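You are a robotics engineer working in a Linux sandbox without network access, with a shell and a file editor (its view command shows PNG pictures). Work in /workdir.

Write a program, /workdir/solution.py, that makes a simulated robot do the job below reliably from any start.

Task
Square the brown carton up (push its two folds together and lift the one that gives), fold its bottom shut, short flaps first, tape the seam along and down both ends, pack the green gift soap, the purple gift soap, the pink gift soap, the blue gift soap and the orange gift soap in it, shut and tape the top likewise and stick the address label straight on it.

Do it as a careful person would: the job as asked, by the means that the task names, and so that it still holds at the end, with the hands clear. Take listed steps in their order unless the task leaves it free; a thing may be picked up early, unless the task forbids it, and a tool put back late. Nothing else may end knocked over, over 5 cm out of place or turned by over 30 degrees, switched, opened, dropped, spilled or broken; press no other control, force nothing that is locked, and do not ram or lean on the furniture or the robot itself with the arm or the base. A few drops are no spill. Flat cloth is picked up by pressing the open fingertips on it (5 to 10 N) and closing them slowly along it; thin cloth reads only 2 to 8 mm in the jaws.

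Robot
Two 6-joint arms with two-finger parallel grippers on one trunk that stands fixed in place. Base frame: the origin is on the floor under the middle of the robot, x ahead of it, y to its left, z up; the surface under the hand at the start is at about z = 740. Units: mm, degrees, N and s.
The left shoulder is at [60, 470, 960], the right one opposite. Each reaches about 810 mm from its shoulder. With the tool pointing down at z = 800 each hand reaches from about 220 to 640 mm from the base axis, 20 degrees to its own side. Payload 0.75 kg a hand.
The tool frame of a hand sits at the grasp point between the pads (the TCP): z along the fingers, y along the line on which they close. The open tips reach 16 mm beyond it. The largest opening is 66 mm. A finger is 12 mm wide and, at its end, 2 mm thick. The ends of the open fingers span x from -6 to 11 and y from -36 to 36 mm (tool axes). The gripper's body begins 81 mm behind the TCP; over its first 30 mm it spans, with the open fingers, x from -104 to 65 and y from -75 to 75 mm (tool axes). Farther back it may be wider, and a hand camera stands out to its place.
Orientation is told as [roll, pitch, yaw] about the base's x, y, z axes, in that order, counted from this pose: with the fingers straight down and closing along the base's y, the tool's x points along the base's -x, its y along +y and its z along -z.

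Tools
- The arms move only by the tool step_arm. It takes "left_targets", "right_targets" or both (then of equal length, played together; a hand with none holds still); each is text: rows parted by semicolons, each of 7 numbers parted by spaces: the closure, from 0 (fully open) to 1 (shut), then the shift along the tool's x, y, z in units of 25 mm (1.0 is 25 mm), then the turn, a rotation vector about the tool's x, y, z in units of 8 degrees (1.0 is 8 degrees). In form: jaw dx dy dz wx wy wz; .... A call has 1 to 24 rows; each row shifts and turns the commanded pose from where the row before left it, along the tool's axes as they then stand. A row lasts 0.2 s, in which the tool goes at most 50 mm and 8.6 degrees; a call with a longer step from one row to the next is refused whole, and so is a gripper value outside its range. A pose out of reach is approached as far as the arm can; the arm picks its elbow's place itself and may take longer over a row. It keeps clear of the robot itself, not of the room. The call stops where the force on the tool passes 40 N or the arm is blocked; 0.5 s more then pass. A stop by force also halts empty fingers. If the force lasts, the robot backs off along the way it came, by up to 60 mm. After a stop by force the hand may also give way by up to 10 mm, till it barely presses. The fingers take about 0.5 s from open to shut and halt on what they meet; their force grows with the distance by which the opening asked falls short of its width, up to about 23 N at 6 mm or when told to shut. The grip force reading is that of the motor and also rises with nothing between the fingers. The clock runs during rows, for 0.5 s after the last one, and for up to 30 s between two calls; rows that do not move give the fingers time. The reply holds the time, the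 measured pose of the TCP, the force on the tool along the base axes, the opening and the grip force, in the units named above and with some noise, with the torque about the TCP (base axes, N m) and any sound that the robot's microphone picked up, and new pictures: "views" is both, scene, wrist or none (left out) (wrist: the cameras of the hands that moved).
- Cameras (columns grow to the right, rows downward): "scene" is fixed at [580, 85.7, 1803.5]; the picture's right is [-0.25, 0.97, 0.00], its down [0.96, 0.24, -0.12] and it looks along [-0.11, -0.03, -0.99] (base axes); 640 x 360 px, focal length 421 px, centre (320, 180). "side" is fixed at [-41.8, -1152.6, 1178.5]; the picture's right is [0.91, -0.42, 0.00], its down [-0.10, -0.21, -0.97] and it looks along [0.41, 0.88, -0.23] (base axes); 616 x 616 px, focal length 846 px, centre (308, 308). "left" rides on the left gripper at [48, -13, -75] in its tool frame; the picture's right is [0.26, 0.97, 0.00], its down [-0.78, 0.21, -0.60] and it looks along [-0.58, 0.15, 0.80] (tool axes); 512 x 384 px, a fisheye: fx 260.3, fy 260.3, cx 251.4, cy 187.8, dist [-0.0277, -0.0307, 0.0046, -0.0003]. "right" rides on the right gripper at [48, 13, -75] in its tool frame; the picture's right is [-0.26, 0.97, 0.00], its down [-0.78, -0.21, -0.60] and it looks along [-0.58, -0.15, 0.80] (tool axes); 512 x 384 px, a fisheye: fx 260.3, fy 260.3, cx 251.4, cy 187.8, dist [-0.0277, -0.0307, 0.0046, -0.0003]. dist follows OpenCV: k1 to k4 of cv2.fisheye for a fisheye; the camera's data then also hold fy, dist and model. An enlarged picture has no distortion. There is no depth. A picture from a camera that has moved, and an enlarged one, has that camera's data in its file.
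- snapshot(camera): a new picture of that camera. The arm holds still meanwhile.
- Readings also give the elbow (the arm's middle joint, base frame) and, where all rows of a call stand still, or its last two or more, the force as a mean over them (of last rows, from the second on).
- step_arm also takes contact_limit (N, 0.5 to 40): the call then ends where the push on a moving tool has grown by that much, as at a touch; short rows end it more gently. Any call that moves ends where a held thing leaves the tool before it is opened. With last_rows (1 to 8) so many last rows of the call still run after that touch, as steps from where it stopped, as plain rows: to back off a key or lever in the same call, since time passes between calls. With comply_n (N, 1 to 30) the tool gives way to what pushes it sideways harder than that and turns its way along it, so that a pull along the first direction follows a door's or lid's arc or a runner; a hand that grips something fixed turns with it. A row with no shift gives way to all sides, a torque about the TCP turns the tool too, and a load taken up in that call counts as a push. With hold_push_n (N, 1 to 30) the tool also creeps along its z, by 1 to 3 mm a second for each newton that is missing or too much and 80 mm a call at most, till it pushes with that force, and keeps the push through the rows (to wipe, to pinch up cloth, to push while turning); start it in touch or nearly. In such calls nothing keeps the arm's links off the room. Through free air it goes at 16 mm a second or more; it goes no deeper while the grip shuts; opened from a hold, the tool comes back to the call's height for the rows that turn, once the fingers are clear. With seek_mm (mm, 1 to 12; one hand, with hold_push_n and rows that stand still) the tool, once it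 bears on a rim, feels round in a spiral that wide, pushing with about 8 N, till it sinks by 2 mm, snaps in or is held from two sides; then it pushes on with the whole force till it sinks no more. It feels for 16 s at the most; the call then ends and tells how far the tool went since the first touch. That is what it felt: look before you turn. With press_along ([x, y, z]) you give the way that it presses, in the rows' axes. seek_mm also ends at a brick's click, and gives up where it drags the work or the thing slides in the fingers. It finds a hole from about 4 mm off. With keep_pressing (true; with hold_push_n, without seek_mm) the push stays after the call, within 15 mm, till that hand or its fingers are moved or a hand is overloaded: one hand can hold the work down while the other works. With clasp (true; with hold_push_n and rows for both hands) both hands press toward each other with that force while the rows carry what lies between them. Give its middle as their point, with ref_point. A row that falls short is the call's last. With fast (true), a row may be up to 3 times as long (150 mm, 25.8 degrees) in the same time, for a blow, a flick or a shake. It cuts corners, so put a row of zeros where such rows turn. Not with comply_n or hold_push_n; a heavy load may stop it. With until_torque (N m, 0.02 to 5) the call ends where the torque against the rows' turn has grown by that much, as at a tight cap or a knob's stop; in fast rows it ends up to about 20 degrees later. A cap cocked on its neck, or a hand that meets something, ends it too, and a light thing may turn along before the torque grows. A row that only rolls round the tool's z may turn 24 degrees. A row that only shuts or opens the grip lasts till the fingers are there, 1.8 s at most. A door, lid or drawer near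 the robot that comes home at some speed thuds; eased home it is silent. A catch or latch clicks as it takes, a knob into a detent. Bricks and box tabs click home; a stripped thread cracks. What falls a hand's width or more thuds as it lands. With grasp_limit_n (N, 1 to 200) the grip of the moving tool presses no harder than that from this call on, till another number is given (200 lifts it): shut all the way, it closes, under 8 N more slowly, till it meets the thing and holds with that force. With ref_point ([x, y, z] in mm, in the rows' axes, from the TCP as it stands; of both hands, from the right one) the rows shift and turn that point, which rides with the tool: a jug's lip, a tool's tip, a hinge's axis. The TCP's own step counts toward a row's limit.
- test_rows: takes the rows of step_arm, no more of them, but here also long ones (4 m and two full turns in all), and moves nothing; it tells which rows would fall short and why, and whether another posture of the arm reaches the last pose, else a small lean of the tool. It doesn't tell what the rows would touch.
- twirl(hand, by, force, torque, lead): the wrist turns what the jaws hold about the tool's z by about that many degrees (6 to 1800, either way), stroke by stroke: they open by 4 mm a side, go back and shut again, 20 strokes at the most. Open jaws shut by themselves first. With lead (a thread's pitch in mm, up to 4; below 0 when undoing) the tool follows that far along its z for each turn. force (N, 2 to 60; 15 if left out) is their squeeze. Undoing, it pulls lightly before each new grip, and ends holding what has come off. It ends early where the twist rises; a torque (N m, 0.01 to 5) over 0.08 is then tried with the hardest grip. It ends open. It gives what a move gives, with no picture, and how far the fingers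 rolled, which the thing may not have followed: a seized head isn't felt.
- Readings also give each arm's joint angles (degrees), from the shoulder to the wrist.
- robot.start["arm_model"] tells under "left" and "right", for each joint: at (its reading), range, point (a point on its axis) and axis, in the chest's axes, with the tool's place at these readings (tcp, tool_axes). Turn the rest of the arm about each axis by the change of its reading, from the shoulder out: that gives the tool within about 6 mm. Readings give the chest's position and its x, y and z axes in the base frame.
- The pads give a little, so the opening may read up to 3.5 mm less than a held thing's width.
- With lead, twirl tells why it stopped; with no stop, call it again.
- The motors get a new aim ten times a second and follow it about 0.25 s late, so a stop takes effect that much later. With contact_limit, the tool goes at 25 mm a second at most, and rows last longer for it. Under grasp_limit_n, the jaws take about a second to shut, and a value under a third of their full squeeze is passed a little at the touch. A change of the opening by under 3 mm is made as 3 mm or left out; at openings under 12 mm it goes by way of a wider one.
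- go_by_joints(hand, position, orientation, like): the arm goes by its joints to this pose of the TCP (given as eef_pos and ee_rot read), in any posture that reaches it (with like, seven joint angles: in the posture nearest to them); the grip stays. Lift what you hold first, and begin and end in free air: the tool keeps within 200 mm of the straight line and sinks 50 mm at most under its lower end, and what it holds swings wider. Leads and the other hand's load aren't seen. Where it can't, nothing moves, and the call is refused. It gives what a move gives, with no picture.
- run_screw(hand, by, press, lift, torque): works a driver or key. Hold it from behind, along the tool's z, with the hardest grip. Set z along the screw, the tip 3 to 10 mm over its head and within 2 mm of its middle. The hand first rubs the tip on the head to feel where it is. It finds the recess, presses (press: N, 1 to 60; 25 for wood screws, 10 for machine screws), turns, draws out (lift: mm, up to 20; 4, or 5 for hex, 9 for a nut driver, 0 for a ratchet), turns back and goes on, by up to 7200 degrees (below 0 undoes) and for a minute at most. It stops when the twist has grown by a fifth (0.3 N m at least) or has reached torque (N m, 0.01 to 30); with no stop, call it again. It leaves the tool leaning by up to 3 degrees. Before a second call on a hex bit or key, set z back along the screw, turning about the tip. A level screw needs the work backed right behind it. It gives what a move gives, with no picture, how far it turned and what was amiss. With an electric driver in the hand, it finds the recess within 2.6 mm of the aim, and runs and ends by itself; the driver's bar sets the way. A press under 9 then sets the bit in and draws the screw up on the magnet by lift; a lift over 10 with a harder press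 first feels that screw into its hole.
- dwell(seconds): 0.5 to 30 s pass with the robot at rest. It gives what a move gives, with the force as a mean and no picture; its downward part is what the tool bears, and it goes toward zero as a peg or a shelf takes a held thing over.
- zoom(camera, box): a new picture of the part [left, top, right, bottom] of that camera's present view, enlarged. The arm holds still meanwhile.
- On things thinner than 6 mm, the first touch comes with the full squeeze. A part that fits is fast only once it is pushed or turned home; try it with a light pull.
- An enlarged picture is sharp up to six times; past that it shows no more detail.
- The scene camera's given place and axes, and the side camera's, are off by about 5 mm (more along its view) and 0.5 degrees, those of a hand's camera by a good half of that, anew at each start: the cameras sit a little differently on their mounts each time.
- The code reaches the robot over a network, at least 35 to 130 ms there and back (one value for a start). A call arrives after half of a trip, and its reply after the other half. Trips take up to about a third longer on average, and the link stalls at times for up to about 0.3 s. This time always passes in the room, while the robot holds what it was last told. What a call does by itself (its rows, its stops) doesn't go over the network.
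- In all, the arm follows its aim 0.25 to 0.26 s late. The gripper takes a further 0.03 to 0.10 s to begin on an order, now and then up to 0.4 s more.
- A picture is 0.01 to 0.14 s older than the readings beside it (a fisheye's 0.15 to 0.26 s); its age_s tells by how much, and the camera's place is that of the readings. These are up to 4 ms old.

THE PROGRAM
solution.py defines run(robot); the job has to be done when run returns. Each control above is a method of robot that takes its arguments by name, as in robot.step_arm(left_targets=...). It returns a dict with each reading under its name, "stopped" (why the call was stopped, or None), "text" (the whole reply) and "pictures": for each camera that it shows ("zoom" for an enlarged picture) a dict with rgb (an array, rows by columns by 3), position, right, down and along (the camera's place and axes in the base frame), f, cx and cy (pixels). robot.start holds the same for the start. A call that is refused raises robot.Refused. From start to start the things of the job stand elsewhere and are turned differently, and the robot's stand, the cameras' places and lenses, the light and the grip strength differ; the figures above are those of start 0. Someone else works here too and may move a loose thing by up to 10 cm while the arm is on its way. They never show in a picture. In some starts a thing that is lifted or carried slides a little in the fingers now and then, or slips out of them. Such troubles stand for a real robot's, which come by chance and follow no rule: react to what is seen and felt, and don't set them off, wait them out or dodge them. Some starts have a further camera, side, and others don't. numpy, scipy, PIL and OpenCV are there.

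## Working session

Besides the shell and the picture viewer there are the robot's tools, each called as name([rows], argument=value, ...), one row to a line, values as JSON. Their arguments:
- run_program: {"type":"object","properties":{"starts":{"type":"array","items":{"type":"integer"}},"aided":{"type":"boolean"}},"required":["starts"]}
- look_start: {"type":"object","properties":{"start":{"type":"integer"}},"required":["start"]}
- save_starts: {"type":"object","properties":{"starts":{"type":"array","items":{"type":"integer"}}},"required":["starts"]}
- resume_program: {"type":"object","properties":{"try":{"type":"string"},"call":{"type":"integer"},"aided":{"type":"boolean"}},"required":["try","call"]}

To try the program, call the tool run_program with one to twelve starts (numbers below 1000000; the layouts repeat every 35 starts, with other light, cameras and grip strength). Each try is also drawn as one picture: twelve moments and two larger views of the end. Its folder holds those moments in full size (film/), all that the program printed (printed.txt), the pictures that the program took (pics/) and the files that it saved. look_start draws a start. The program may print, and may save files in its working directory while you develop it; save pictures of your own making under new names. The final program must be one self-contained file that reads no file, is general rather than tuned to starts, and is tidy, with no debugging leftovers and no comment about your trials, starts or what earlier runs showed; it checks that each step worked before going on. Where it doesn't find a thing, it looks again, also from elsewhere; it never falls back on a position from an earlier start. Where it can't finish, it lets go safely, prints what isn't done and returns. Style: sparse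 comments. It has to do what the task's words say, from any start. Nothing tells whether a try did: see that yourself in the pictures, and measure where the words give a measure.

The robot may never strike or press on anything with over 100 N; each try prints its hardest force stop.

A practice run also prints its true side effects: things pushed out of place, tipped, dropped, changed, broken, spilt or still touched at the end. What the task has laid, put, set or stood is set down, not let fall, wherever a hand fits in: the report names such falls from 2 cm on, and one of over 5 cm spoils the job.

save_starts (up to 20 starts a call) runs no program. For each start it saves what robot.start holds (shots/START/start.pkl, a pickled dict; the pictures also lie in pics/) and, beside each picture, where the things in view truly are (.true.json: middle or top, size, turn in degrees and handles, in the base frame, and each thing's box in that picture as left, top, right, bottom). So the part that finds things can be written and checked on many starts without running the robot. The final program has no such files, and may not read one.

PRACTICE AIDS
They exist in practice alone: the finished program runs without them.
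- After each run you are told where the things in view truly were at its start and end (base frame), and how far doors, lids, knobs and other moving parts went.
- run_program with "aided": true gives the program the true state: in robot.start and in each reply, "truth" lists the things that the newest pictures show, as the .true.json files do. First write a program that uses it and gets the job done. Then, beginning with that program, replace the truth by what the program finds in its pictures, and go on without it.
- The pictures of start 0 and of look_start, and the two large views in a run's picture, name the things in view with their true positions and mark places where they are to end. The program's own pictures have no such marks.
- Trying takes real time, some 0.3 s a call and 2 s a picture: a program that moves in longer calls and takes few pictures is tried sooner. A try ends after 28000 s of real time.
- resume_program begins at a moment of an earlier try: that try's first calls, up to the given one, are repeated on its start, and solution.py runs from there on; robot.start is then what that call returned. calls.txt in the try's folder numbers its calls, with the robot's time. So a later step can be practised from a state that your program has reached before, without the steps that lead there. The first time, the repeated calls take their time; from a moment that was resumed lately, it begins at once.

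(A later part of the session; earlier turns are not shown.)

```bash
cd /workdir && cat f/g_job.py
```

```text
# ----------------------------------------------------------------------------------------- the job

class Job:
    def __init__(self, robot):
        self.rig = Rig(robot)
        self.eye = Eye(self.rig)
        self.left, self.right = self.rig.arms

    def steps(self):
        return [("find the things", self.survey), ("square the carton", self.square),
                ("stand it bottom up", self.stand_up), ("fold the bottom's short flaps", self.fold_short_flaps),
                ("fold the bottom's long flaps", self.fold_long_flaps), ("tape the bottom", self.tape),
                ("turn the carton over", self.turn_over), ("move it to the soaps", lambda: self.drag(self.packing_place, 90)),
                ("spread its flaps", self.splay),
                *((f"pack the {colour} soap", lambda colour=colour: self.pack(colour)) for colour in WRAPPERS),
                ("move it back", lambda: self.drag(self.taping_place, self.taping_angle)), ("fold the top", self.fold_top),
                ("tape the top", self.tape), ("stick the label on", self.stick_label)]

    @property
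    def carton(self):
        return self.rig.carton

    def look(self, expected=None, **freedom):
        """Find the carton, best where it is expected; `freedom` tells how far its folds may differ."""
        expected = self.rig.carton = expected or self.carton

        def finder(picture):
            edges = Edges(picture, expected.middle)
            near, score = expected.fitted(edges, 20, 10, **freedom)
            far, rival = expected.fitted(edges, 130, 35)
            if rival > 1.1 * score:
                near, score = far.fitted(edges, 8, 4, **freedom)
            return near if score > .14 else None

        self.rig.tuck()
        self.rig.carton = self.eye.find("the carton", finder, expected.middle, 480)
        return self.carton

    def survey(self):
        for arm in self.rig.arms:
            drawn_in = arm.q + vec(0, -12, 12, 0, 0, 0)
            arm.jump(drawn_in, drawn_in)
        self.rig.tuck()
        self.eye.survey()
        self.label = self.find_label(vec(390, -420, LABEL_TOP), 200)
        self.soaps = self.find_soaps()
        self.right_bound = self.label.at(80, 198)[1]
        self.left_bound = min(soap.at(a, b)[1] for soap in self.soaps.values() for a in (-39, 39) for b in (-25, 25))
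        self.look(Carton(LYING, (420, (self.right_bound + self.left_bound) / 2 + 60), 0, 2))
        self.edge, self.rig.card = find_bounds(self.eye.overview(), self.carton)
        self.gun_home = self.find_gun()
        ahead, beside_gun = max(self.edge + 102, 385), self.right_bound + 215
        before_card = np.clip(self.rig.card.middle[0] - 220, max(self.edge + 102, 366), ahead)
        self.taping_place = vec(before_card, max(self.right_bound + 142, -105), TABLE)
        self.taping_angle = bearing(self.taping_place - self.right.shoulder) + 2
        self.turning_place = vec(ahead, max(beside_gun, min(35, self.left_bound - 205)), TABLE)
        self.packing_place = vec(ahead, min(max(beside_gun, 35), self.left_bound - 98), TABLE)

    def find_label(self, near, span, angle=0):
        return self.eye.find("the label", lambda picture: find_label(picture, near, span, angle), near, 2 * span + 120)

    def find_gun(self):
        near = self.label.at(50, 120, -40)
        return self.eye.find("the tape gun", lambda picture: find_gun(picture, near), near, 380)

    def find_soaps(self):
        """All the soaps, by the colours of their wrappers."""
        def finder(picture):
            soaps = find_soaps(picture, near, 310)
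            return len(soaps) == len(WRAPPERS) and (soaps, picture)

        near = vec(490, 350, SOAP_TOP)
        soaps, picture = self.eye.find("one of the soaps", finder, near, 620)
        likenesses = np.array([likeness(picture, soap) for soap in soaps])
        if likenesses.max(axis=1).min() < .1:
            picture = self.eye.from_hand(np.mean([soap.middle for soap in soaps], axis=0))
            likenesses += [likeness(picture, soap) for soap in soaps]
        _, order = linear_sum_assignment(-likenesses.T)
        return {colour: soaps[index] for colour, index in zip(WRAPPERS, order)}

    # ------------------------------------------------------------------------------------ squaring

    def square(self):
        for _ in range(3):
            flat, goal = self.carton, self.squaring_place()
            if flat.corner > 20 or max(norm(flat.at(u, 0, 0) - goal.at(u, 0, 0)) for u in (-260, 110)) < 7:
                break
            self.slide(flat, goal)
            self.look(goal)
        self.pin()
        flat = self.look()
        self.lift_fold(flat)
        if abs(self.look(Carton(LYING, flat.top, flat.angle, 88), corner=20).corner - 90) > 7:
            raise Trouble("the carton is not square")

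    def squaring_place(self):
        """Clear of the robot's deck, the card, the tape board and, if there is room, the soaps."""
        card, y = self.rig.card, np.clip(self.left_bound - 160, self.right_bound + 284, self.right_bound + 300)
        choices = [Carton(LYING, (x, y), angle, 2) for angle in (0, card.angle / 2, card.angle)
                   for x in np.arange(max(452, self.edge + 140), 420, -3)]
        return min(choices, key=lambda flat: 2 * max(card.ahead(flat.corners).max() + 5, 0)
                   + max(max(326, self.edge + 16) - flat.at(-22, -121, 0)[0], 0))

    def slide(self, flat, goal):
        """Move the flat carton with a fingertip of each hand pressed on it."""
        def pose(arm, part):
            along = 85 if arm is self.left else -225
            at = flat.at(along, across, 12) * (1 - part) + goal.at(along, across, 12) * part
            return To(at, aim(bearing(at - arm.shoulder), 77), 1)

        across, parts = np.clip(390 - flat.top[0], -35, 35), np.linspace(0, 1, 6)
        for arm in self.rig.arms:
            arm.approach(pose(arm, 0).by(UP * 12), pose(arm, 1), back=UP * 100)
        self.rig.move({arm: [pose(arm, 0).pushing(-6 * UP)] for arm in self.rig.arms}, speed=20)
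        self.rig.move({arm: [pose(arm, part) for part in parts[1:]] for arm in self.rig.arms}, speed=40)
        for _ in range(2):
            self.rig.move({arm: [To(arm.goal.at + level(pose(arm, 1).at - arm.at, 0)), To()] for arm in self.rig.arms})
        self.rig.move({arm: [To(arm.at + UP * 8, push=ZERO), To(arm.at + UP * 110)] for arm in self.rig.arms}, speed=70)

    def pin(self):
        """Hold the lowest wall down by the narrow ledge of its flap that the flap above leaves bare."""
        flat, arm = self.carton, self.left

        def pose(across, up):
            return To(flat.at(-22, across, up), aim(flat.angle - 10, 47, 90), 1)

        arm.approach(pose(-100, 22), pose(-125, 3), back=UP * 100)
        height = arm.feel(24)[2] - TABLE - 4
        arm.move(pose(-100, height + 14), pose(-125, height + 14), speed=40)
        arm.go(pose(-125, height), speed=20)
        arm.move(pose(-112, height), speed=15)
        arm.move(pose(-113, height - 5).pushing(-10 * UP), To(), speed=15)
        arm.busy = True
        if arm.at[2] > TABLE + height - 2:
            raise Trouble("the finger missed the ledge")

    def lift_fold(self, flat):
        """Hook a finger under the far fold and take it over, well past upright, as it springs back."""
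        arm = self.right
        arm.tip = vec(0, -33, 16)

        def pose(along, up, dip=60):
            return To(flat.at(along, -91, up), frame(aim(flat.angle + 88, dip)[:, 2], UP), 0)

        def over(angle):
            radius, dip = np.interp(angle, (90, 110), (146, 138)), np.interp(angle, (90, 135), (60, 46))
            return pose(-110 - radius * cos(angle), 2 + radius * sin(angle), dip)

        arm.approach(pose(-266, 12), over(90), over(140), back=UP * 120)
        height = arm.feel(21)[2] - TABLE + 2
        arm.go(pose(-266, height + 4), pose(-266, height), speed=15)
        arm.move(pose(-255, height), To(push=3 * flat.u), speed=15)
        arm.move(*map(over, np.arange(5, 91, 8.5)), speed=35)
        arm.move(*map(over, np.arange(98, 139, 8)), speed=50)
        self.rig.wait(5)
        arm.move(*(over(angle).pushing(ZERO) for angle in np.arange(128, 75, -10)), speed=70)
        arm.shift(UP * 70 - flat.u * 20)
        self.left.shift(UP * 25 - flat.n * 4, UP * 80 - flat.n * 30)
        arm.empty()
        self.left.busy = False

    def stand_up(self):
        """Take the lying carton by its upper flap and stand it at the taping place, bottom up."""
        tube, arm = self.carton, self.left
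        goal = Carton(ON_FLAPS, self.taping_place, self.taping_angle)
        arm.tip = ZERO
        grip = To(level(tube.middle, TABLE + 152) + tube.u * 55 - tube.n * 98, aim(tube.angle - 22, 0, 90), 0)
        carried = [tube.tumbled(tube.middle + (goal.top - tube.middle) * t ** 2,
                                rot_z((goal.angle - tube.angle) * t ** 2) @ turn(tube.u, 90 * t), 24)(grip).shut()
                   for t in np.linspace(0, 1, 13)]
        back = -grip.rot[:, 2]
        arm.approach(grip.by(back * 50 + UP * 26), grip, *carried, back=UP * 60)
        arm.go(grip.by(back * 28 + UP * 22), grip.by(back * 12 + UP * 4), grip, speed=50)
        arm.grip(1, rows=5)
        if not 1 < arm.gap < 8:
            raise Trouble("the flap is not in the jaws")
        arm.load = .09
        arm.go(*carried)
        arm.move(carried[-1].by(-UP * 24), speed=20)
        arm.empty()
        arm.grip(.4)
        arm.shift(UP * 75)
        self.look(goal, corner=10, flaps=6)

    # ------------------------------------------------------------------------- folding the bottom

    def fold_short_flaps(self):
        """Both at once, so that the light carton stays put, and far past level, as they spring back."""
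        box = self.carton
        across = max(20, (norm((box.top - self.right.shoulder)[:2]) - 500) / 3)

        def pose(arm, angle, off=3):
            inward, length = arm.side * box.u, np.interp(angle, (40, 100, 150), (52, 44, 40))
            at = box.at(-arm.side * 111, across, -6) + flap_point(inward, angle, length, off)
            if arm is self.right:
                slant = tan(15) * box.n + tan(np.interp(angle, (0, 80, 150), (3, 8, 0))) * inward
            else:
                slant = tan(10) * box.n + tan(np.interp(angle, (0, 90, 150), (25, 20, 2))) * inward
            return To(at, frame(slant - UP, box.u), 1)

        angles = np.linspace(0, 150, 11)
        for arm in self.rig.arms:
            arm.approach(pose(arm, 0, 30), pose(arm, 60), pose(arm, 150), back=UP * 55 - box.u * arm.side * 20)
        self.rig.follow({arm: [pose(arm, angle) for angle in angles] for arm in self.rig.arms})
        self.rig.wait(6)
        self.rig.move({arm: [pose(arm, angle).pushing(ZERO) for angle in (140, 120, 100, 80, 60)]
                       + [pose(arm, 60).by(UP * 80 - box.u * arm.side * 15)] for arm in self.rig.arms})
        if self.look(box.folded(90, 90, 0, 0), corner=6, flaps=(40, 40, 8, 8)).flaps[:2].min() < 62:
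            raise Trouble("a short flap stands up")

    def on_long_flap(self, arm, angle, along=20, off=3):
        box, length = self.carton, np.interp(angle, (30, 85), (58, 48))
        at = box.at(along, -arm.side * SHORT, -2) + flap_point(arm.side * box.n, angle, length, off)
        return To(at, aim(box.angle + (30 if arm is self.right else 225), 38), 1)

    def fold_long_flaps(self):
        box, pose = self.carton, self.on_long_flap
        for arm in self.rig.arms:
            arm.approach(pose(arm, 0, off=25), pose(arm, 85), back=UP * 70 - arm.side * (box.n + box.u) * 20)
        self.rig.follow({arm: [pose(arm, angle) for angle in np.linspace(-5, 85, 9)[1:]] for arm in self.rig.arms})
        self.leave_long_flaps()

    def leave_long_flaps(self):
        """After a while, so that they take a set."""
        box, pose = self.carton, self.on_long_flap
        self.rig.wait(5)
        self.rig.move({arm: [pose(arm, angle).pushing(ZERO) for angle in (80, 60, 40)]
                       + [pose(arm, 40).by(UP * 55 - arm.side * (box.n + box.u) * 25)] for arm in self.rig.arms})
        if self.look(box.folded(85, 85, 52, 52), flaps=(0, 0, 25, 25)).flaps[2:].min() < 35:
            raise Trouble("a long flap stands up")

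    def brace(self):
        """Where the left hand holds the shut carton, beside the seam."""
        return To(self.carton.at(10, 58, 0), aim(self.carton.angle + 215, 48), 1)

    # -------------------------------------------------------------------------------------- taping

    def tape(self):
        gun = self.find_gun()
        self.hold_shut()
        self.take_gun(gun)
        self.run_tape()
        self.put_gun()
        self.look(self.carton.folded(90, 90, 90, 90))

    def hold_shut(self):
        box, arm = self.carton, self.left

        def pose(up):
            return To(box.at(92, 0, up), aim(box.angle - 90, 48), 0)

        arm.approach(pose(70), pose(0), back=UP * 20)
        self.rig.follow({arm: [pose(up) for up in (45, 30, 15, 5)]}, tries=2)
        arm.move(pose(0).pushing(-16 * UP))
        arm.busy = True
        if arm.at[2] > box.top[2] + 14:
            raise Trouble("the flaps do not go down")

    def take_gun(self, gun):
        """A light grip lets the gun's head sink until its handle bears on the hand; then the grip tightens."""
        arm = self.right
        arm.tip = ZERO
        grip = To(gun.at(36, 0, 4), turn(heading(gun.angle), -6) @ aim(gun.angle, 72, 180), .4)
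        arm.approach(grip.by(UP * 50), grip, back=UP * 80)
        arm.go(grip, speed=40)
        arm.grip(1, rows=8, grasp_limit_n=15)
        if not 15 < arm.gap < 27:
            raise Trouble("the gun's handle is not in the jaws")
        arm.load = .4
        arm.move(*(To(gun.at(226 - 190 * cos(angle), 0, 4 + 190 * sin(angle))) for angle in (15, 28, 40)), speed=60)
        arm.shift(UP * 15, speed=60)
        arm.grip(1, rows=5, grasp_limit_n=200)
        arm.shift(UP * 80)
        if not 15 < arm.gap < 27:
            raise Trouble("the gun slipped")
        arm.tip, arm.busy = ROLLER, True

    def run_tape(self):
        """Up one end, along the seam and down the other end. Tells whether that sounded like one strip.

        The roller has to lie flat, so the gun is brought into reach by turning it in the plane that it rolls on,
        and it is rocked on the ends, as it sits a little differently in the jaws each time.
        """
        box, arm, other, sounds = self.carton, self.right, self.left, self.rig.sounds
        u, n, far = box.u, box.n, norm((box.top - arm.shoulder)[:2]) - 470

        def pose(along, up, tilt, push, lean, swing):
            down, back = -UP * cos(tilt) - u * sin(tilt), -u * cos(tilt) + UP * sin(tilt)
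            rot = rot_z(swing) @ turn(u, -lean) @ np.column_stack([down, back, np.cross(down, back)])
            return To(box.at(along, 2, up), rot @ GUN_IN_HAND.T, 1, push)

        def on_end(along, up, tilt, push=0, rock=0):
            return pose(along, up, tilt, push * u, np.clip(far / 4.5, 4, 28), rock)

        def on_top(along, up, tilt, push=0):
            return pose(along, up, tilt, -push * UP, np.clip(far / 14, 3, 8), np.clip(far / 170, 0, .7) * tilt)

        def heard(*way, **options):
            sounds.clear()
            arm.move(*way, **options)
            return set(sounds)

        _, q = arm.postures([on_top(-160, 60, -20), on_end(-128, -40, -52), on_top(0, 15, 0), on_end(125, -55, 55)])[0]
        arm.glide([GUN_CARRY, q])
        arm.go(on_end(-145, -10, -35), on_end(-138, -38, -52, rock=-7))
        stages = [heard(*(on_end(-124, up, -52, 4, rock) for up, rock in ((-38, -7), (-34, 3), (-14, -7), (8, 0))),
                        on_end(-121, 24, -46, 3, -4), on_top(-113, 28, -38), on_top(-100, 26, -28), speed=20, spin=12),
                  heard(on_top(-96, 14, -24, 5), To(), on_top(-40, 14, -10, 5), on_top(35, 14, 0, 5), speed=30)]
        other.move(To(push=ZERO), To(box.at(105, 20, 45)), To(jaw=1))
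        brace = self.brace()
        other.glide([other.posture(brace.by(u * 40 + n * 12 + UP * 45), brace)])
        other.go(brace.by(UP * 20))
        other.move(brace.pushing(-16 * UP), speed=30)
        stages += [heard(on_top(90, 14, 24, 5), on_top(110, 14, 34, 2), on_top(134, 14, 42), speed=25),
                   heard(on_end(134, -10, 55, rock=8), *(on_end(125, up, 55, -4, rock) for up, rock in (
                       (-10, 8), (-16, -1), (-36, 8), (-52, -1), (-56, 8))), speed=20, spin=12)]
        cut = heard(on_end(125, -56, 41, -4, 5), speed=20, spin=15)
        arm.shift(u * 25, speed=30)
        arm.shift(UP * 130)
        self.rig.move({other: [brace.by(UP * 40).pushing(ZERO), brace.by(UP * 130 + u * 60 + n * 40)],
                       arm: [on_top(0, 90, 0)]})
        other.busy = False
        return all(stage == {"rip"} for stage in stages) and "snap" in cut

    def put_gun(self):
        arm, home = self.right, self.gun_home
        arm.tip = ZERO

        def pose(angle):
            return To(home.at(220 - 192 * cos(angle), 12, 192 * sin(angle)), aim(home.angle, 72, 180))

        arm.glide([GUN_CARRY, arm.postures([pose(0).by(UP * 220), pose(0)])[0][1]])
        arm.go(pose(37).by(UP * 25))
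        arm.move(pose(37), pose(33), speed=30)
        arm.grip(1, grasp_limit_n=9)
        arm.load = .2
        arm.move(*map(pose, (26, 18, 9, 0)), speed=30)
        arm.load = 0
        arm.grip(.45, rows=4, grasp_limit_n=200)
        arm.shift(UP * 30 - arm.rot[:, 2] * 60, UP * 80)
        arm.empty()
        arm.busy = False
```

```bash
cd /workdir && cat f/h_job.py f/i_run.py dev/over.py dev/log.py
```

```text
    # ----------------------------------------------------------------------------- turning it over

    def turn_over(self):
        if self.carton.stance == ON_FLAPS:
            self.clasp(Carton(ON_END, self.turning_place, 90), self.carton.middle - self.carton.u * 15, 0)
        self.clasp(Carton(STANDING, self.turning_place, 90), self.carton.middle - self.carton.u * 24, 90)

    def clasp(self, goal, middle, roll):
        """Roll the carton by a quarter turn between the right hand's open tips and the left hand's shut ones."""
        box = self.carton

        def pose(arm, part, gap=None, back=0):
            swing = (goal.angle - box.angle) * part
            at = middle - arm.side * box.n * (78 + back)
            way = To(at, turn(box.n, roll) @ aim(box.angle, 13), 0)
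            if gap is not None:
                way = box.tumbled(box.top + (goal.top - box.top) * part, rot_z(swing) @ turn(box.n, -90 * part), gap)(way)
            if arm is self.right:
                return way
            square = box.angle + swing + 180
            return To(way.at, aim(square + np.clip(wrap(bearing(way.at - arm.shoulder) - square), -25, 25), 13), 1)

        def carry(arm):
            steps = [(0, None)] + [(part, 22) for part in np.linspace(0, 1, 13)] + [(1, -1)]
            return [pose(arm, part, gap).pushing(7 * arm.side * heading(box.angle + (goal.angle - box.angle) * part))
                    for part, gap in steps]

        for arm in self.rig.arms:
            arm.approach(pose(arm, 0, back=40), *carry(arm), back=UP * 90)
        self.rig.move({arm: [pose(arm, 0, back=10)] for arm in self.rig.arms})
        self.rig.trim(*self.rig.arms)
        self.rig.move({arm: carry(arm)[:1] for arm in self.rig.arms}, speed=25)
        self.rig.move({arm: carry(arm)[1:] for arm in self.rig.arms}, speed=55, spin=20)
        self.rig.move({arm: [pose(arm, 1, -1, 3).pushing(ZERO), pose(arm, 1, 5, 22)] for arm in self.rig.arms}, speed=40)
        self.rig.move({arm: [pose(arm, 1, 110, 40)] for arm in self.rig.arms})
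        self.look(goal, corner=4, flaps=8)

    def drag(self, place, angle):
        """Slide the open carton by its near short flap."""
        box, arm = self.carton, self.left
        goal = box.moved(place, angle)
        if norm(goal.top - box.top) < 12 and abs(goal.angle - box.angle) < 5:
            return
        arm.tip = ZERO
        way = [To(box.at(LONG, 0, 36) * (1 - t) + goal.at(LONG, 0, 36) * t,
                  aim(box.angle + (goal.angle - box.angle) * t + 180, 80)) for t in np.linspace(0, 1, 7)]
        arm.approach(way[0].by(UP * 75).shut(.35), *way, back=UP * 20)
        arm.go(way[0])
        arm.grip(1, rows=4, grasp_limit_n=200)
        if not 1 < arm.gap < 8:
            raise Trouble("the flap is not in the jaws")
        arm.move(*way[1:], speed=50, spin=15)
        self.rig.follow({arm: way[-1:]}, tolerance=2.5)
        arm.move(To(jaw=.35, push=ZERO), To(), To())
        arm.shift(UP * 80)
        arm.empty()
        self.look(goal, flaps=10)

    def splay(self):
        """Break in the creases of the long flaps, which are too stiff to fold without shifting the carton."""
        box = self.carton

        def pose(arm, stage, length=44):
            out = np.interp(stage, range(4), (0, 62, -20, 10) if arm is self.left else (0, 58, 30, 30))
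            swing = turn(box.u, -arm.side * out)
            return To(box.at(42 + arm.side * 33, -arm.side * SHORT, -2) + swing @ UP * length, swing @ aim(box.angle - 90, 88))

        def bend(first, last):
            self.rig.move({arm: [pose(arm, stage) for stage in np.linspace(first, last, 9)[1:]]
                           for arm in self.rig.arms}, spin=20)

        for arm in self.rig.arms:
            arm.tip = ZERO
            arm.approach(pose(arm, 0, 115).shut(.3), *(pose(arm, stage / 2) for stage in range(5)), back=UP * 20)
        self.rig.move({arm: [pose(arm, 0)] for arm in self.rig.arms})
        self.rig.trim(*self.rig.arms)
        self.rig.move({arm: [To(jaw=1)] * 4 for arm in self.rig.arms}, grasp_limit_n=200)
        if not all(1 < arm.gap < 8 for arm in self.rig.arms):
            raise Trouble("a flap is not in the jaws")
        for stage in range(3):
            bend(stage, stage + 1)
            self.rig.wait(2 if stage < 2 else .5)
        self.rig.move({arm: [To(jaw=.45)] * 3 + [pose(arm, 3, 115)] for arm in self.rig.arms})
        for arm in self.rig.arms:
            arm.shift(UP * 40)
            arm.empty()
        self.look(box.folded(0, 0, -10, -32), flaps=(8, 8, 20, 20))

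    # ------------------------------------------------------------------------------------- packing

    def pack(self, colour):
        box, arm = self.carton, self.left
        along, lean, rise = SLOTS[colour]
        soap = self.find_soap(colour)
        arm.tip = ZERO

        def above(z, dip=75):
            return To(level(box.at(along, -22, 0), z), turn(box.n, lean) @ aim(box.angle + 180, dip))

        way = [above(955, 60), above(892, 73), above(830 + rise)]
        grip, dip = self.soap_grip(soap, way)
        arm.approach(grip.by(UP * 85), grip, grip.by(UP * 175), *way, back=UP * 30)
        self.eye.glance(arm)
        arm.go(grip.by(UP * 35))
        arm.go(grip, speed=50)
        arm.grip(1, rows=6, grasp_limit_n=12)
        if not 43 < arm.gap < 55:
            raise Trouble(f"the {colour} soap is not in the jaws")
        arm.load = .11
        arm.move(grip.by(UP * 45).shut(), grip.by(UP * 175).shut(), way[0], speed=150)
        self.rig.trim(arm)
        self.eye.glance(arm)
        arm.move(*way[1:])
        arm.move(above(753 + rise + 29 * cos(lean) + 25 * sin(abs(lean)) + 39 * sin(75 - dip)), speed=50)
        if not 43 < arm.gap < 55:
            raise Trouble(f"the {colour} soap slipped")
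        arm.grip(.11)
        arm.empty()
        arm.tip = ZERO
        arm.move(To(arm.goal.at - arm.rot[:, 2] * 20), *way[1::-1])
        self.eye.glance(arm)
        arm.empty()
        self.look(flaps=8)

    def find_soap(self, colour):
        """The soap that lies nearest to where this one was seen last."""
        def finder(picture):
            others = [soap.middle for name, soap in self.soaps.items() if name != colour]
            soaps = [soap for soap in find_soaps(picture, near, 150)
                     if all(norm(soap.middle - other) > 12 for other in others)]
            return min(soaps, key=lambda soap: norm(soap.middle - near), default=None)

        near = self.soaps[colour].middle
        self.rig.tuck()
        self.soaps[colour] = self.eye.find(f"the {colour} soap", finder, near, 320)
        return self.soaps[colour]

    def soap_grip(self, soap, way):
        """The most upright grip across the soap that the arm can reach and carry on from."""
        def pose(azimuth, dip, side):
            return To(soap.at(0, 0, -2), aim(azimuth, dip) @ turn(vec(1, 0, 0), side), 0)

        def cost(choice):
            grip = pose(*choice)
            return 10 * max(norm(arm.wrist(grip)) - REACH, 0) - choice[1] + 2 * abs(choice[2]) + 15 * grip.rot[1, 2]

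        arm = self.left
        for choice in sorted(product((soap.angle, soap.angle + 180), (75, 68, 62, 56), (0, 8, -8, 15, -15, 22, -22)),
                             key=cost):
            grip = pose(*choice)
            if any(least > 8 for least, _ in arm.postures([grip.by(UP * 115), grip, grip.by(UP * 175), *way])):
                return grip, choice[1]
        raise Trouble("a soap is out of reach")

    # ---------------------------------------------------------------------------- folding the top

    def fold_top(self):
        """The soaps stop the short flaps at level, so they have to be held until a long flap is over them."""
        box, left, right, pose = self.carton, self.left, self.right, self.on_long_flap
        if box.flaps[2] < 25:
            self.hold_short_flaps()
            left.approach(pose(left, -32, 50, 22), pose(left, 85, 50), back=UP * 70)
            self.rig.follow({left: [pose(left, angle, 50) for angle in np.linspace(-30, 72, 8)]})
            right.shift(right.rot[:, 2] * -40, UP * 110 - box.n * 40)
            right.empty()
        else:
            left.approach(pose(left, 35, 50, 15), pose(left, 85, 50), back=UP * 70)
        self.rig.follow({left: [pose(left, 72, 50), pose(left, 86, 50)]})
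        left.move(self.brace().by(UP * 3).pushing(-3 * UP), self.brace().pushing(-16 * UP), speed=60)
        right.approach(pose(right, -32, off=22), pose(right, 85), back=UP * 70 - box.u * 20)
        self.rig.follow({right: [pose(right, angle) for angle in np.linspace(-30, 86, 9)]})
        self.leave_long_flaps()

    def hold_short_flaps(self):
        """Each hand folds one in; then the right hand's open fingers wedge between the two."""
        box, left, right = self.carton, self.left, self.right

        def pose(arm, angle):
            length = np.interp(angle, (40, 100), (48, 56 if arm is right else 38))
            at = (box.at(-arm.side * LONG, -10, -6)
                  + flap_point(arm.side * box.u, max(angle, 0), length, np.interp(angle, (-20, 0, 90), (25, 8, 2))))
            if arm is left:
                return To(at, aim(box.angle - 90, 47), 1)
            return To(at, frame(tan(15) * box.n - UP, box.u), 0)

        right.tip = vec(0, -33, 16)
        for arm in self.rig.arms:
            arm.approach(pose(arm, -20), pose(arm, 50), pose(arm, 100), back=UP * 80)
        self.rig.follow({arm: [pose(arm, angle) for angle in np.linspace(0, 100, 7)] for arm in self.rig.arms})
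        self.rig.follow({right: [To(box.at(along, -10, -18)) for along in (-44, -34)]}, tolerance=3)
        right.move(To(box.at(-34, -10, -26), push=-14 * UP))
        left.shift(box.u * 55 + UP * 55, box.n * 30 + UP * 60)

    # ----------------------------------------------------------------------------------- labelling

    def stick_label(self):
        self.take_label()
        self.lay_label()
        self.press_label()

    def take_label(self):
        """Pinch the corner that juts out over the feeder, and peel the label off."""
        label, arm = self.find_label(self.label.middle, 120), self.right
        arm.tip = ZERO
        grip = To(label.at(*LABEL_GRIP, 2), frame(aim(label.angle + 75, 14)[:, 2], UP), .65)
        arm.approach(grip.by(-50 * grip.rot[:, 2]), grip, back=UP * 130)
        arm.go(grip, speed=40)
        arm.grip(1, rows=5, grasp_limit_n=200)
        arm.shift(UP * 20, UP * 50 - heading(label.angle) * 10, speed=30)
        arm.held = np.array([(label.at(a, b) - grip.at) @ grip.rot for a in (-57, 57) for b in (-38, 38)])
        arm.shift(UP * 100)
        self.eye.glance(arm)

    def lay_label(self):
        """Lay it beside the seam, far end first, and hold that end down while the jaws let go."""
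        box, arm, other = self.carton, self.right, self.left
        at = Thing(box.at(0, LABEL_ACROSS, 14), box.angle - 90).at(*LABEL_GRIP)
        laid = To(at, turn(box.n, -10) @ frame(aim(box.angle - 15, 14)[:, 2], UP))
        pin = To(box.at(-25, LABEL_ACROSS, 0), aim(bearing(box.top - other.shoulder) - 4, 46), 1)
        other.travel(pin.by(UP * 90 + box.n * 70), pin)
        arm.approach(laid.by(UP * 35), laid, back=UP * 95)
        self.eye.close_up(box.top, 300)
        arm.go(laid.by(UP * 14), laid, speed=30)
        other.go(pin.by(UP * 30))
        other.move(pin.pushing(-8 * UP), speed=30)
        arm.grip(.85)
        arm.shift(-36 * box.n, speed=25)
        other.shift(UP * 40, UP * 50 + box.n * 110)
        arm.shift(UP * 110)
        arm.empty()
        self.look()

    def press_label(self):
        box, arm = self.carton, self.right
        label = self.find_label(box.at(0, LABEL_ACROSS, 1), 70, box.angle - 90)
        dabs = [To(label.at(along, across), aim(box.angle, 72), 1) for along, across in (
            (0, 0), (0, 26), (-44, 26), (-44, 0), (-44, -24), (0, -24), (44, -24), (44, 0), (44, 26))]
        arm.approach(dabs[0].by(UP * 15), *dabs, back=UP * 90)
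        for dab in dabs:
            arm.move(dab.by(UP * 10), dab.pushing(-7 * UP), To(), dab.by(UP * 10).pushing(ZERO), speed=50)
        arm.shift(UP * 90)
        self.look()


def flap_point(inward, angle, length, off):
    """From a flap's hinge to a point `off` outside its face, when it is folded in by `angle`."""
    return length * (inward * sin(angle) + UP * cos(angle)) + off * (UP * sin(angle) - inward * cos(angle))


GUN_IN_HAND = np.array([(sin(35), 0, cos(35)), (0, -1, 0), (cos(35), 0, -sin(35))]).T
ROLLER = vec(118, 28, 162)
GUN_CARRY = vec(10, 0, 90, 0, 60, -60)


SLOTS = dict(zip(WRAPPERS, ((-52, -20, 0), (52, 20, 0), (0, 0, 0), (-50, -18, 30), (50, 18, 30))))
LABEL_GRIP, LABEL_ACROSS = (-49, -24), -32


def run(robot):
    job = Job(robot)
    for name, step in job.steps():
        step()
# ---- development overlay (not part of the final program)
import pickle as _pk, os as _os, json as _js, time as _tm, traceback as _tb
np.set_printoptions(precision=1, suppress=True, linewidth=170)
class Dev:
    n=0; truth={}; t=0; t0=_tm.time(); tag=''; meta=None
_LOG=open('log.txt','w',buffering=1); import builtins as _bi
def print(*a): _bi.print(*a,file=_LOG)
_call=Rig.call
def _logged(self,tool,**k):
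    Dev.n+=1; f=getattr(self.robot,tool)
    class P:
        Refused=self.robot.Refused
        def __getattr__(s,name):
            def g(**kw):
                r=f(**kw); Dev.t=r.get('time_s',Dev.t)
                for t in r.get('truth',None) or []: Dev.truth[t['name'].replace('brown carton ','')]=dict(t,t=Dev.t,n=Dev.n)
                for cam,p in (r.get('pictures') or {}).items():
                    _os.makedirs('shot',exist_ok=True)
                    _pk.dump(dict({a:b for a,b in p.items() if a!='rgb'},png=cv2.imencode('.png',p['rgb'][...,::-1])[1],camera=kw.get('camera'),truth=r.get('truth'),tag=Dev.tag,meta=Dev.meta),open(f'shot/{Dev.n:04d}.pkl','wb'))
                for ln in r['text'].split('\n'):
                    if tool!='test_rows' and any(w in ln for w in('short by','heard')): print(f'#{Dev.n} NOTE',ln[:150])
                if r['stopped']: print(f'#{Dev.n} STOP',r['stopped'][:130])
                return r
            return g
    robot=self.robot; self.robot=P()
    try: return _call(self,tool,**k)
    finally: self.robot=robot
Rig.call=_logged

# ---- development logging
import io as _io, sys as _sys
def fresh(k,age=1): t=Dev.truth.get(k); return t if t and Dev.n-t['n']<age else None
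def true_middle():
    for a,b in (('brown carton','back wall'),('left wall','right wall')):
        if fresh(a,4) and fresh(b,4):
            p,q=vec(*Dev.truth[a]['centre']),vec(*Dev.truth[b]['centre']); return (p+q)/2,p-q,a[0]
    return None,None,None
def hinges():
    K=('right wall','right bottom flap','left bottom flap','front bottom flap','back bottom flap','right top flap','left top flap','front top flap','back top flap')
    v=[f"{Dev.truth[k]['now']:.0f}" if fresh(k,4) else '?' for k in K]; return f"w{v[0]} b[{' '.join(v[1:5])}] t[{' '.join(v[5:])}]"
def say(*a): print(f'#{Dev.n}',*a)
_look=Job.look
def look(s,expected=None,**k):
    Dev.tag='look '+Dev.step; e=expected or s.carton; Dev.meta=dict(stance=e.stance,state=e.state,freedom=k,error=s.eye.error)
    c=_look(s,expected,**k); m,d,w=true_middle(); Dev.meta=None; Dev.tag=Dev.step; err=''
    if m is not None:
        Dev.off=m-c.middle; err=f'true-est {Dev.off}'
        if abs(d[2])<20 and norm(d)>100 and c.stance!=LYING: err+=f' {wrap(bearing(d)-c.angle,90):.0f}'
    say('look',c.stance[:6],c.state.round().astype(int),'moved',(c.state-e.state)[:3].round().astype(int),err,hinges()); return c
Job.look=look
def peek(job,point,span):
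    "a picture for me only"
    side=job.rig.robot_pictures.get('side')
    if side is None: return job.eye.zoom(point,span)
    p=Picture(side); h=min(span*p.scale(point)/2,308); m=np.clip(p.pixel(point),h,616-h); job.rig.call('zoom',camera='side',box=[int(v) for v in (*m-h,*m+h)])
def true_gun(arm):
    g=fresh('red tape gun')
    if not g: return None,None
    hp=vec(*g['handles'][0]); d=vec(*g['centre'])-hp; G0=arm.rot@GUN_IN_HAND
    def f(r):
        G=turn(r)@G0; return np.r_[G@vec(93.5,17.5,0)-d,2*(acos(G[2,2])-g['tilt']),.03*r]
    G=turn(least_squares(f,ZERO+.01).x)@G0
    return hp+G@vec(232.5,-33,0),G
_move=Arm.move
def move(s,*w,**k):
    _move(s,*w,**k)
    if Dev.gun and s.tip is ROLLER:
        j=Dev.job; b=j.carton; peek(j,s.at+UP*40,380); X,G=true_gun(s); f=lambda v:vec(v@b.u,v@b.n,v[2])
        say('gun goal',f(s.goal.at-b.top).round(),'read',f(s.at-b.top).round(),*(() if X is None else ('true',f(X-Dev.off*vec(1,1,0)-b.top).round(),'tilt %.0f lean %.0f swing %.0f'%(atan(-f(G[:,0])[0],-G[2,0]),acos(G[2,2])-90,wrap(bearing(G[:,2])-b.angle+180)))))
Arm.move=move
_feel=Arm.feel
def feel(s,*a,**k): x=_feel(s,*a,**k); say('felt',s.name,x); return x
Arm.feel=feel
_grip=Arm.grip
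def grip(s,jaw,*a,**k):
    _grip(s,jaw,*a,**k)
    if jaw==1: say('gap',s.gap,'lag',s.lag)
Arm.grip=grip
_follow=Rig.follow
def follow(s,ways,**k):
    n=Dev.n; _follow(s,ways,**k); b=s.carton; f=lambda v:vec(v@b.u,v@b.n,v[2]).round()
    if Dev.peek: peek(Dev.job,b.top+UP*30,420)
    say('followed',Dev.n-n,*[f'{a.name[0]} at {f(a.at-b.top)} lag {f(a.lag)} push {f(a.row.push)}' for a in ways],*([hinges()] if Dev.peek else []))
Rig.follow=follow
def traced(name):
    f=getattr(Job,name)
    def g(s,*a,**k):
        r=f(s,*a,**k); say('end',name,*[f'{x.name[0]}z{x.at[2]:.0f}' for x in s.rig.arms if x.busy]); return r
    setattr(Job,name,g)
for _n in 'pin hold_shut take_gun put_gun'.split(): traced(_n)
class _P(_pk.Pickler):
    def persistent_id(s,o):
        if o is Dev.robot: return 'robot'
        if isinstance(o,type) and globals().get(o.__name__) is o and o.__module__==Job.__module__: return o.__name__
class _U(_pk.Unpickler):
    def persistent_load(s,i): return Dev.robot if i=='robot' else globals()[i]
Dev.peek=False; Dev.step=''; Dev.gun=True; Dev.off=ZERO
def drive(robot,resume=None,last=99,peeks=False):
    "resume=(run folder, step index)"
    Dev.robot=robot; first=0; Dev.peek=peeks
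    if resume:
        import glob
        first=resume[1]; Dev.n,Dev.off,job=_U(open(glob.glob(f"/workdir/runs/{resume[0]}_start{_os.getcwd().split('_start')[1]}/ck{first}.pkl")[0],'rb')).load()
        for a in job.rig.arms: a.read(robot.start)
    else:
        job=Job(robot); job.rig.robot_pictures=robot.start['pictures']
    Dev.job=job
    for i,(name,step) in list(enumerate(job.steps()))[first:last+1]:
        _P(open(f'ck{i}.pkl','wb')).dump((Dev.n,Dev.off,job)); Dev.step=Dev.tag=name; say('==',i,name,f't{Dev.t:.0f} real{_tm.time()-Dev.t0:.0f}')
        try: job.attempt(step) if hasattr(job,'attempt') else step()
        except Exception as e:
            say('FAILED',repr(e),[f'{f.name}:{f.lineno}' for f in _tb.extract_tb(e.__traceback__)[1:6]])
            try: peek(job,job.carton.middle,600); job.eye.overview(); say(hinges())
            except Exception: pass
            return
        if i==0: say('zero',job.left.zero,job.right.zero,'bounds',round(job.edge),round(job.right_bound),round(job.left_bound),job.rig.card,'n',len(job.eye.sights))
    say('DONE',f't{Dev.t:.0f} real{_tm.time()-Dev.t0:.0f}')
```

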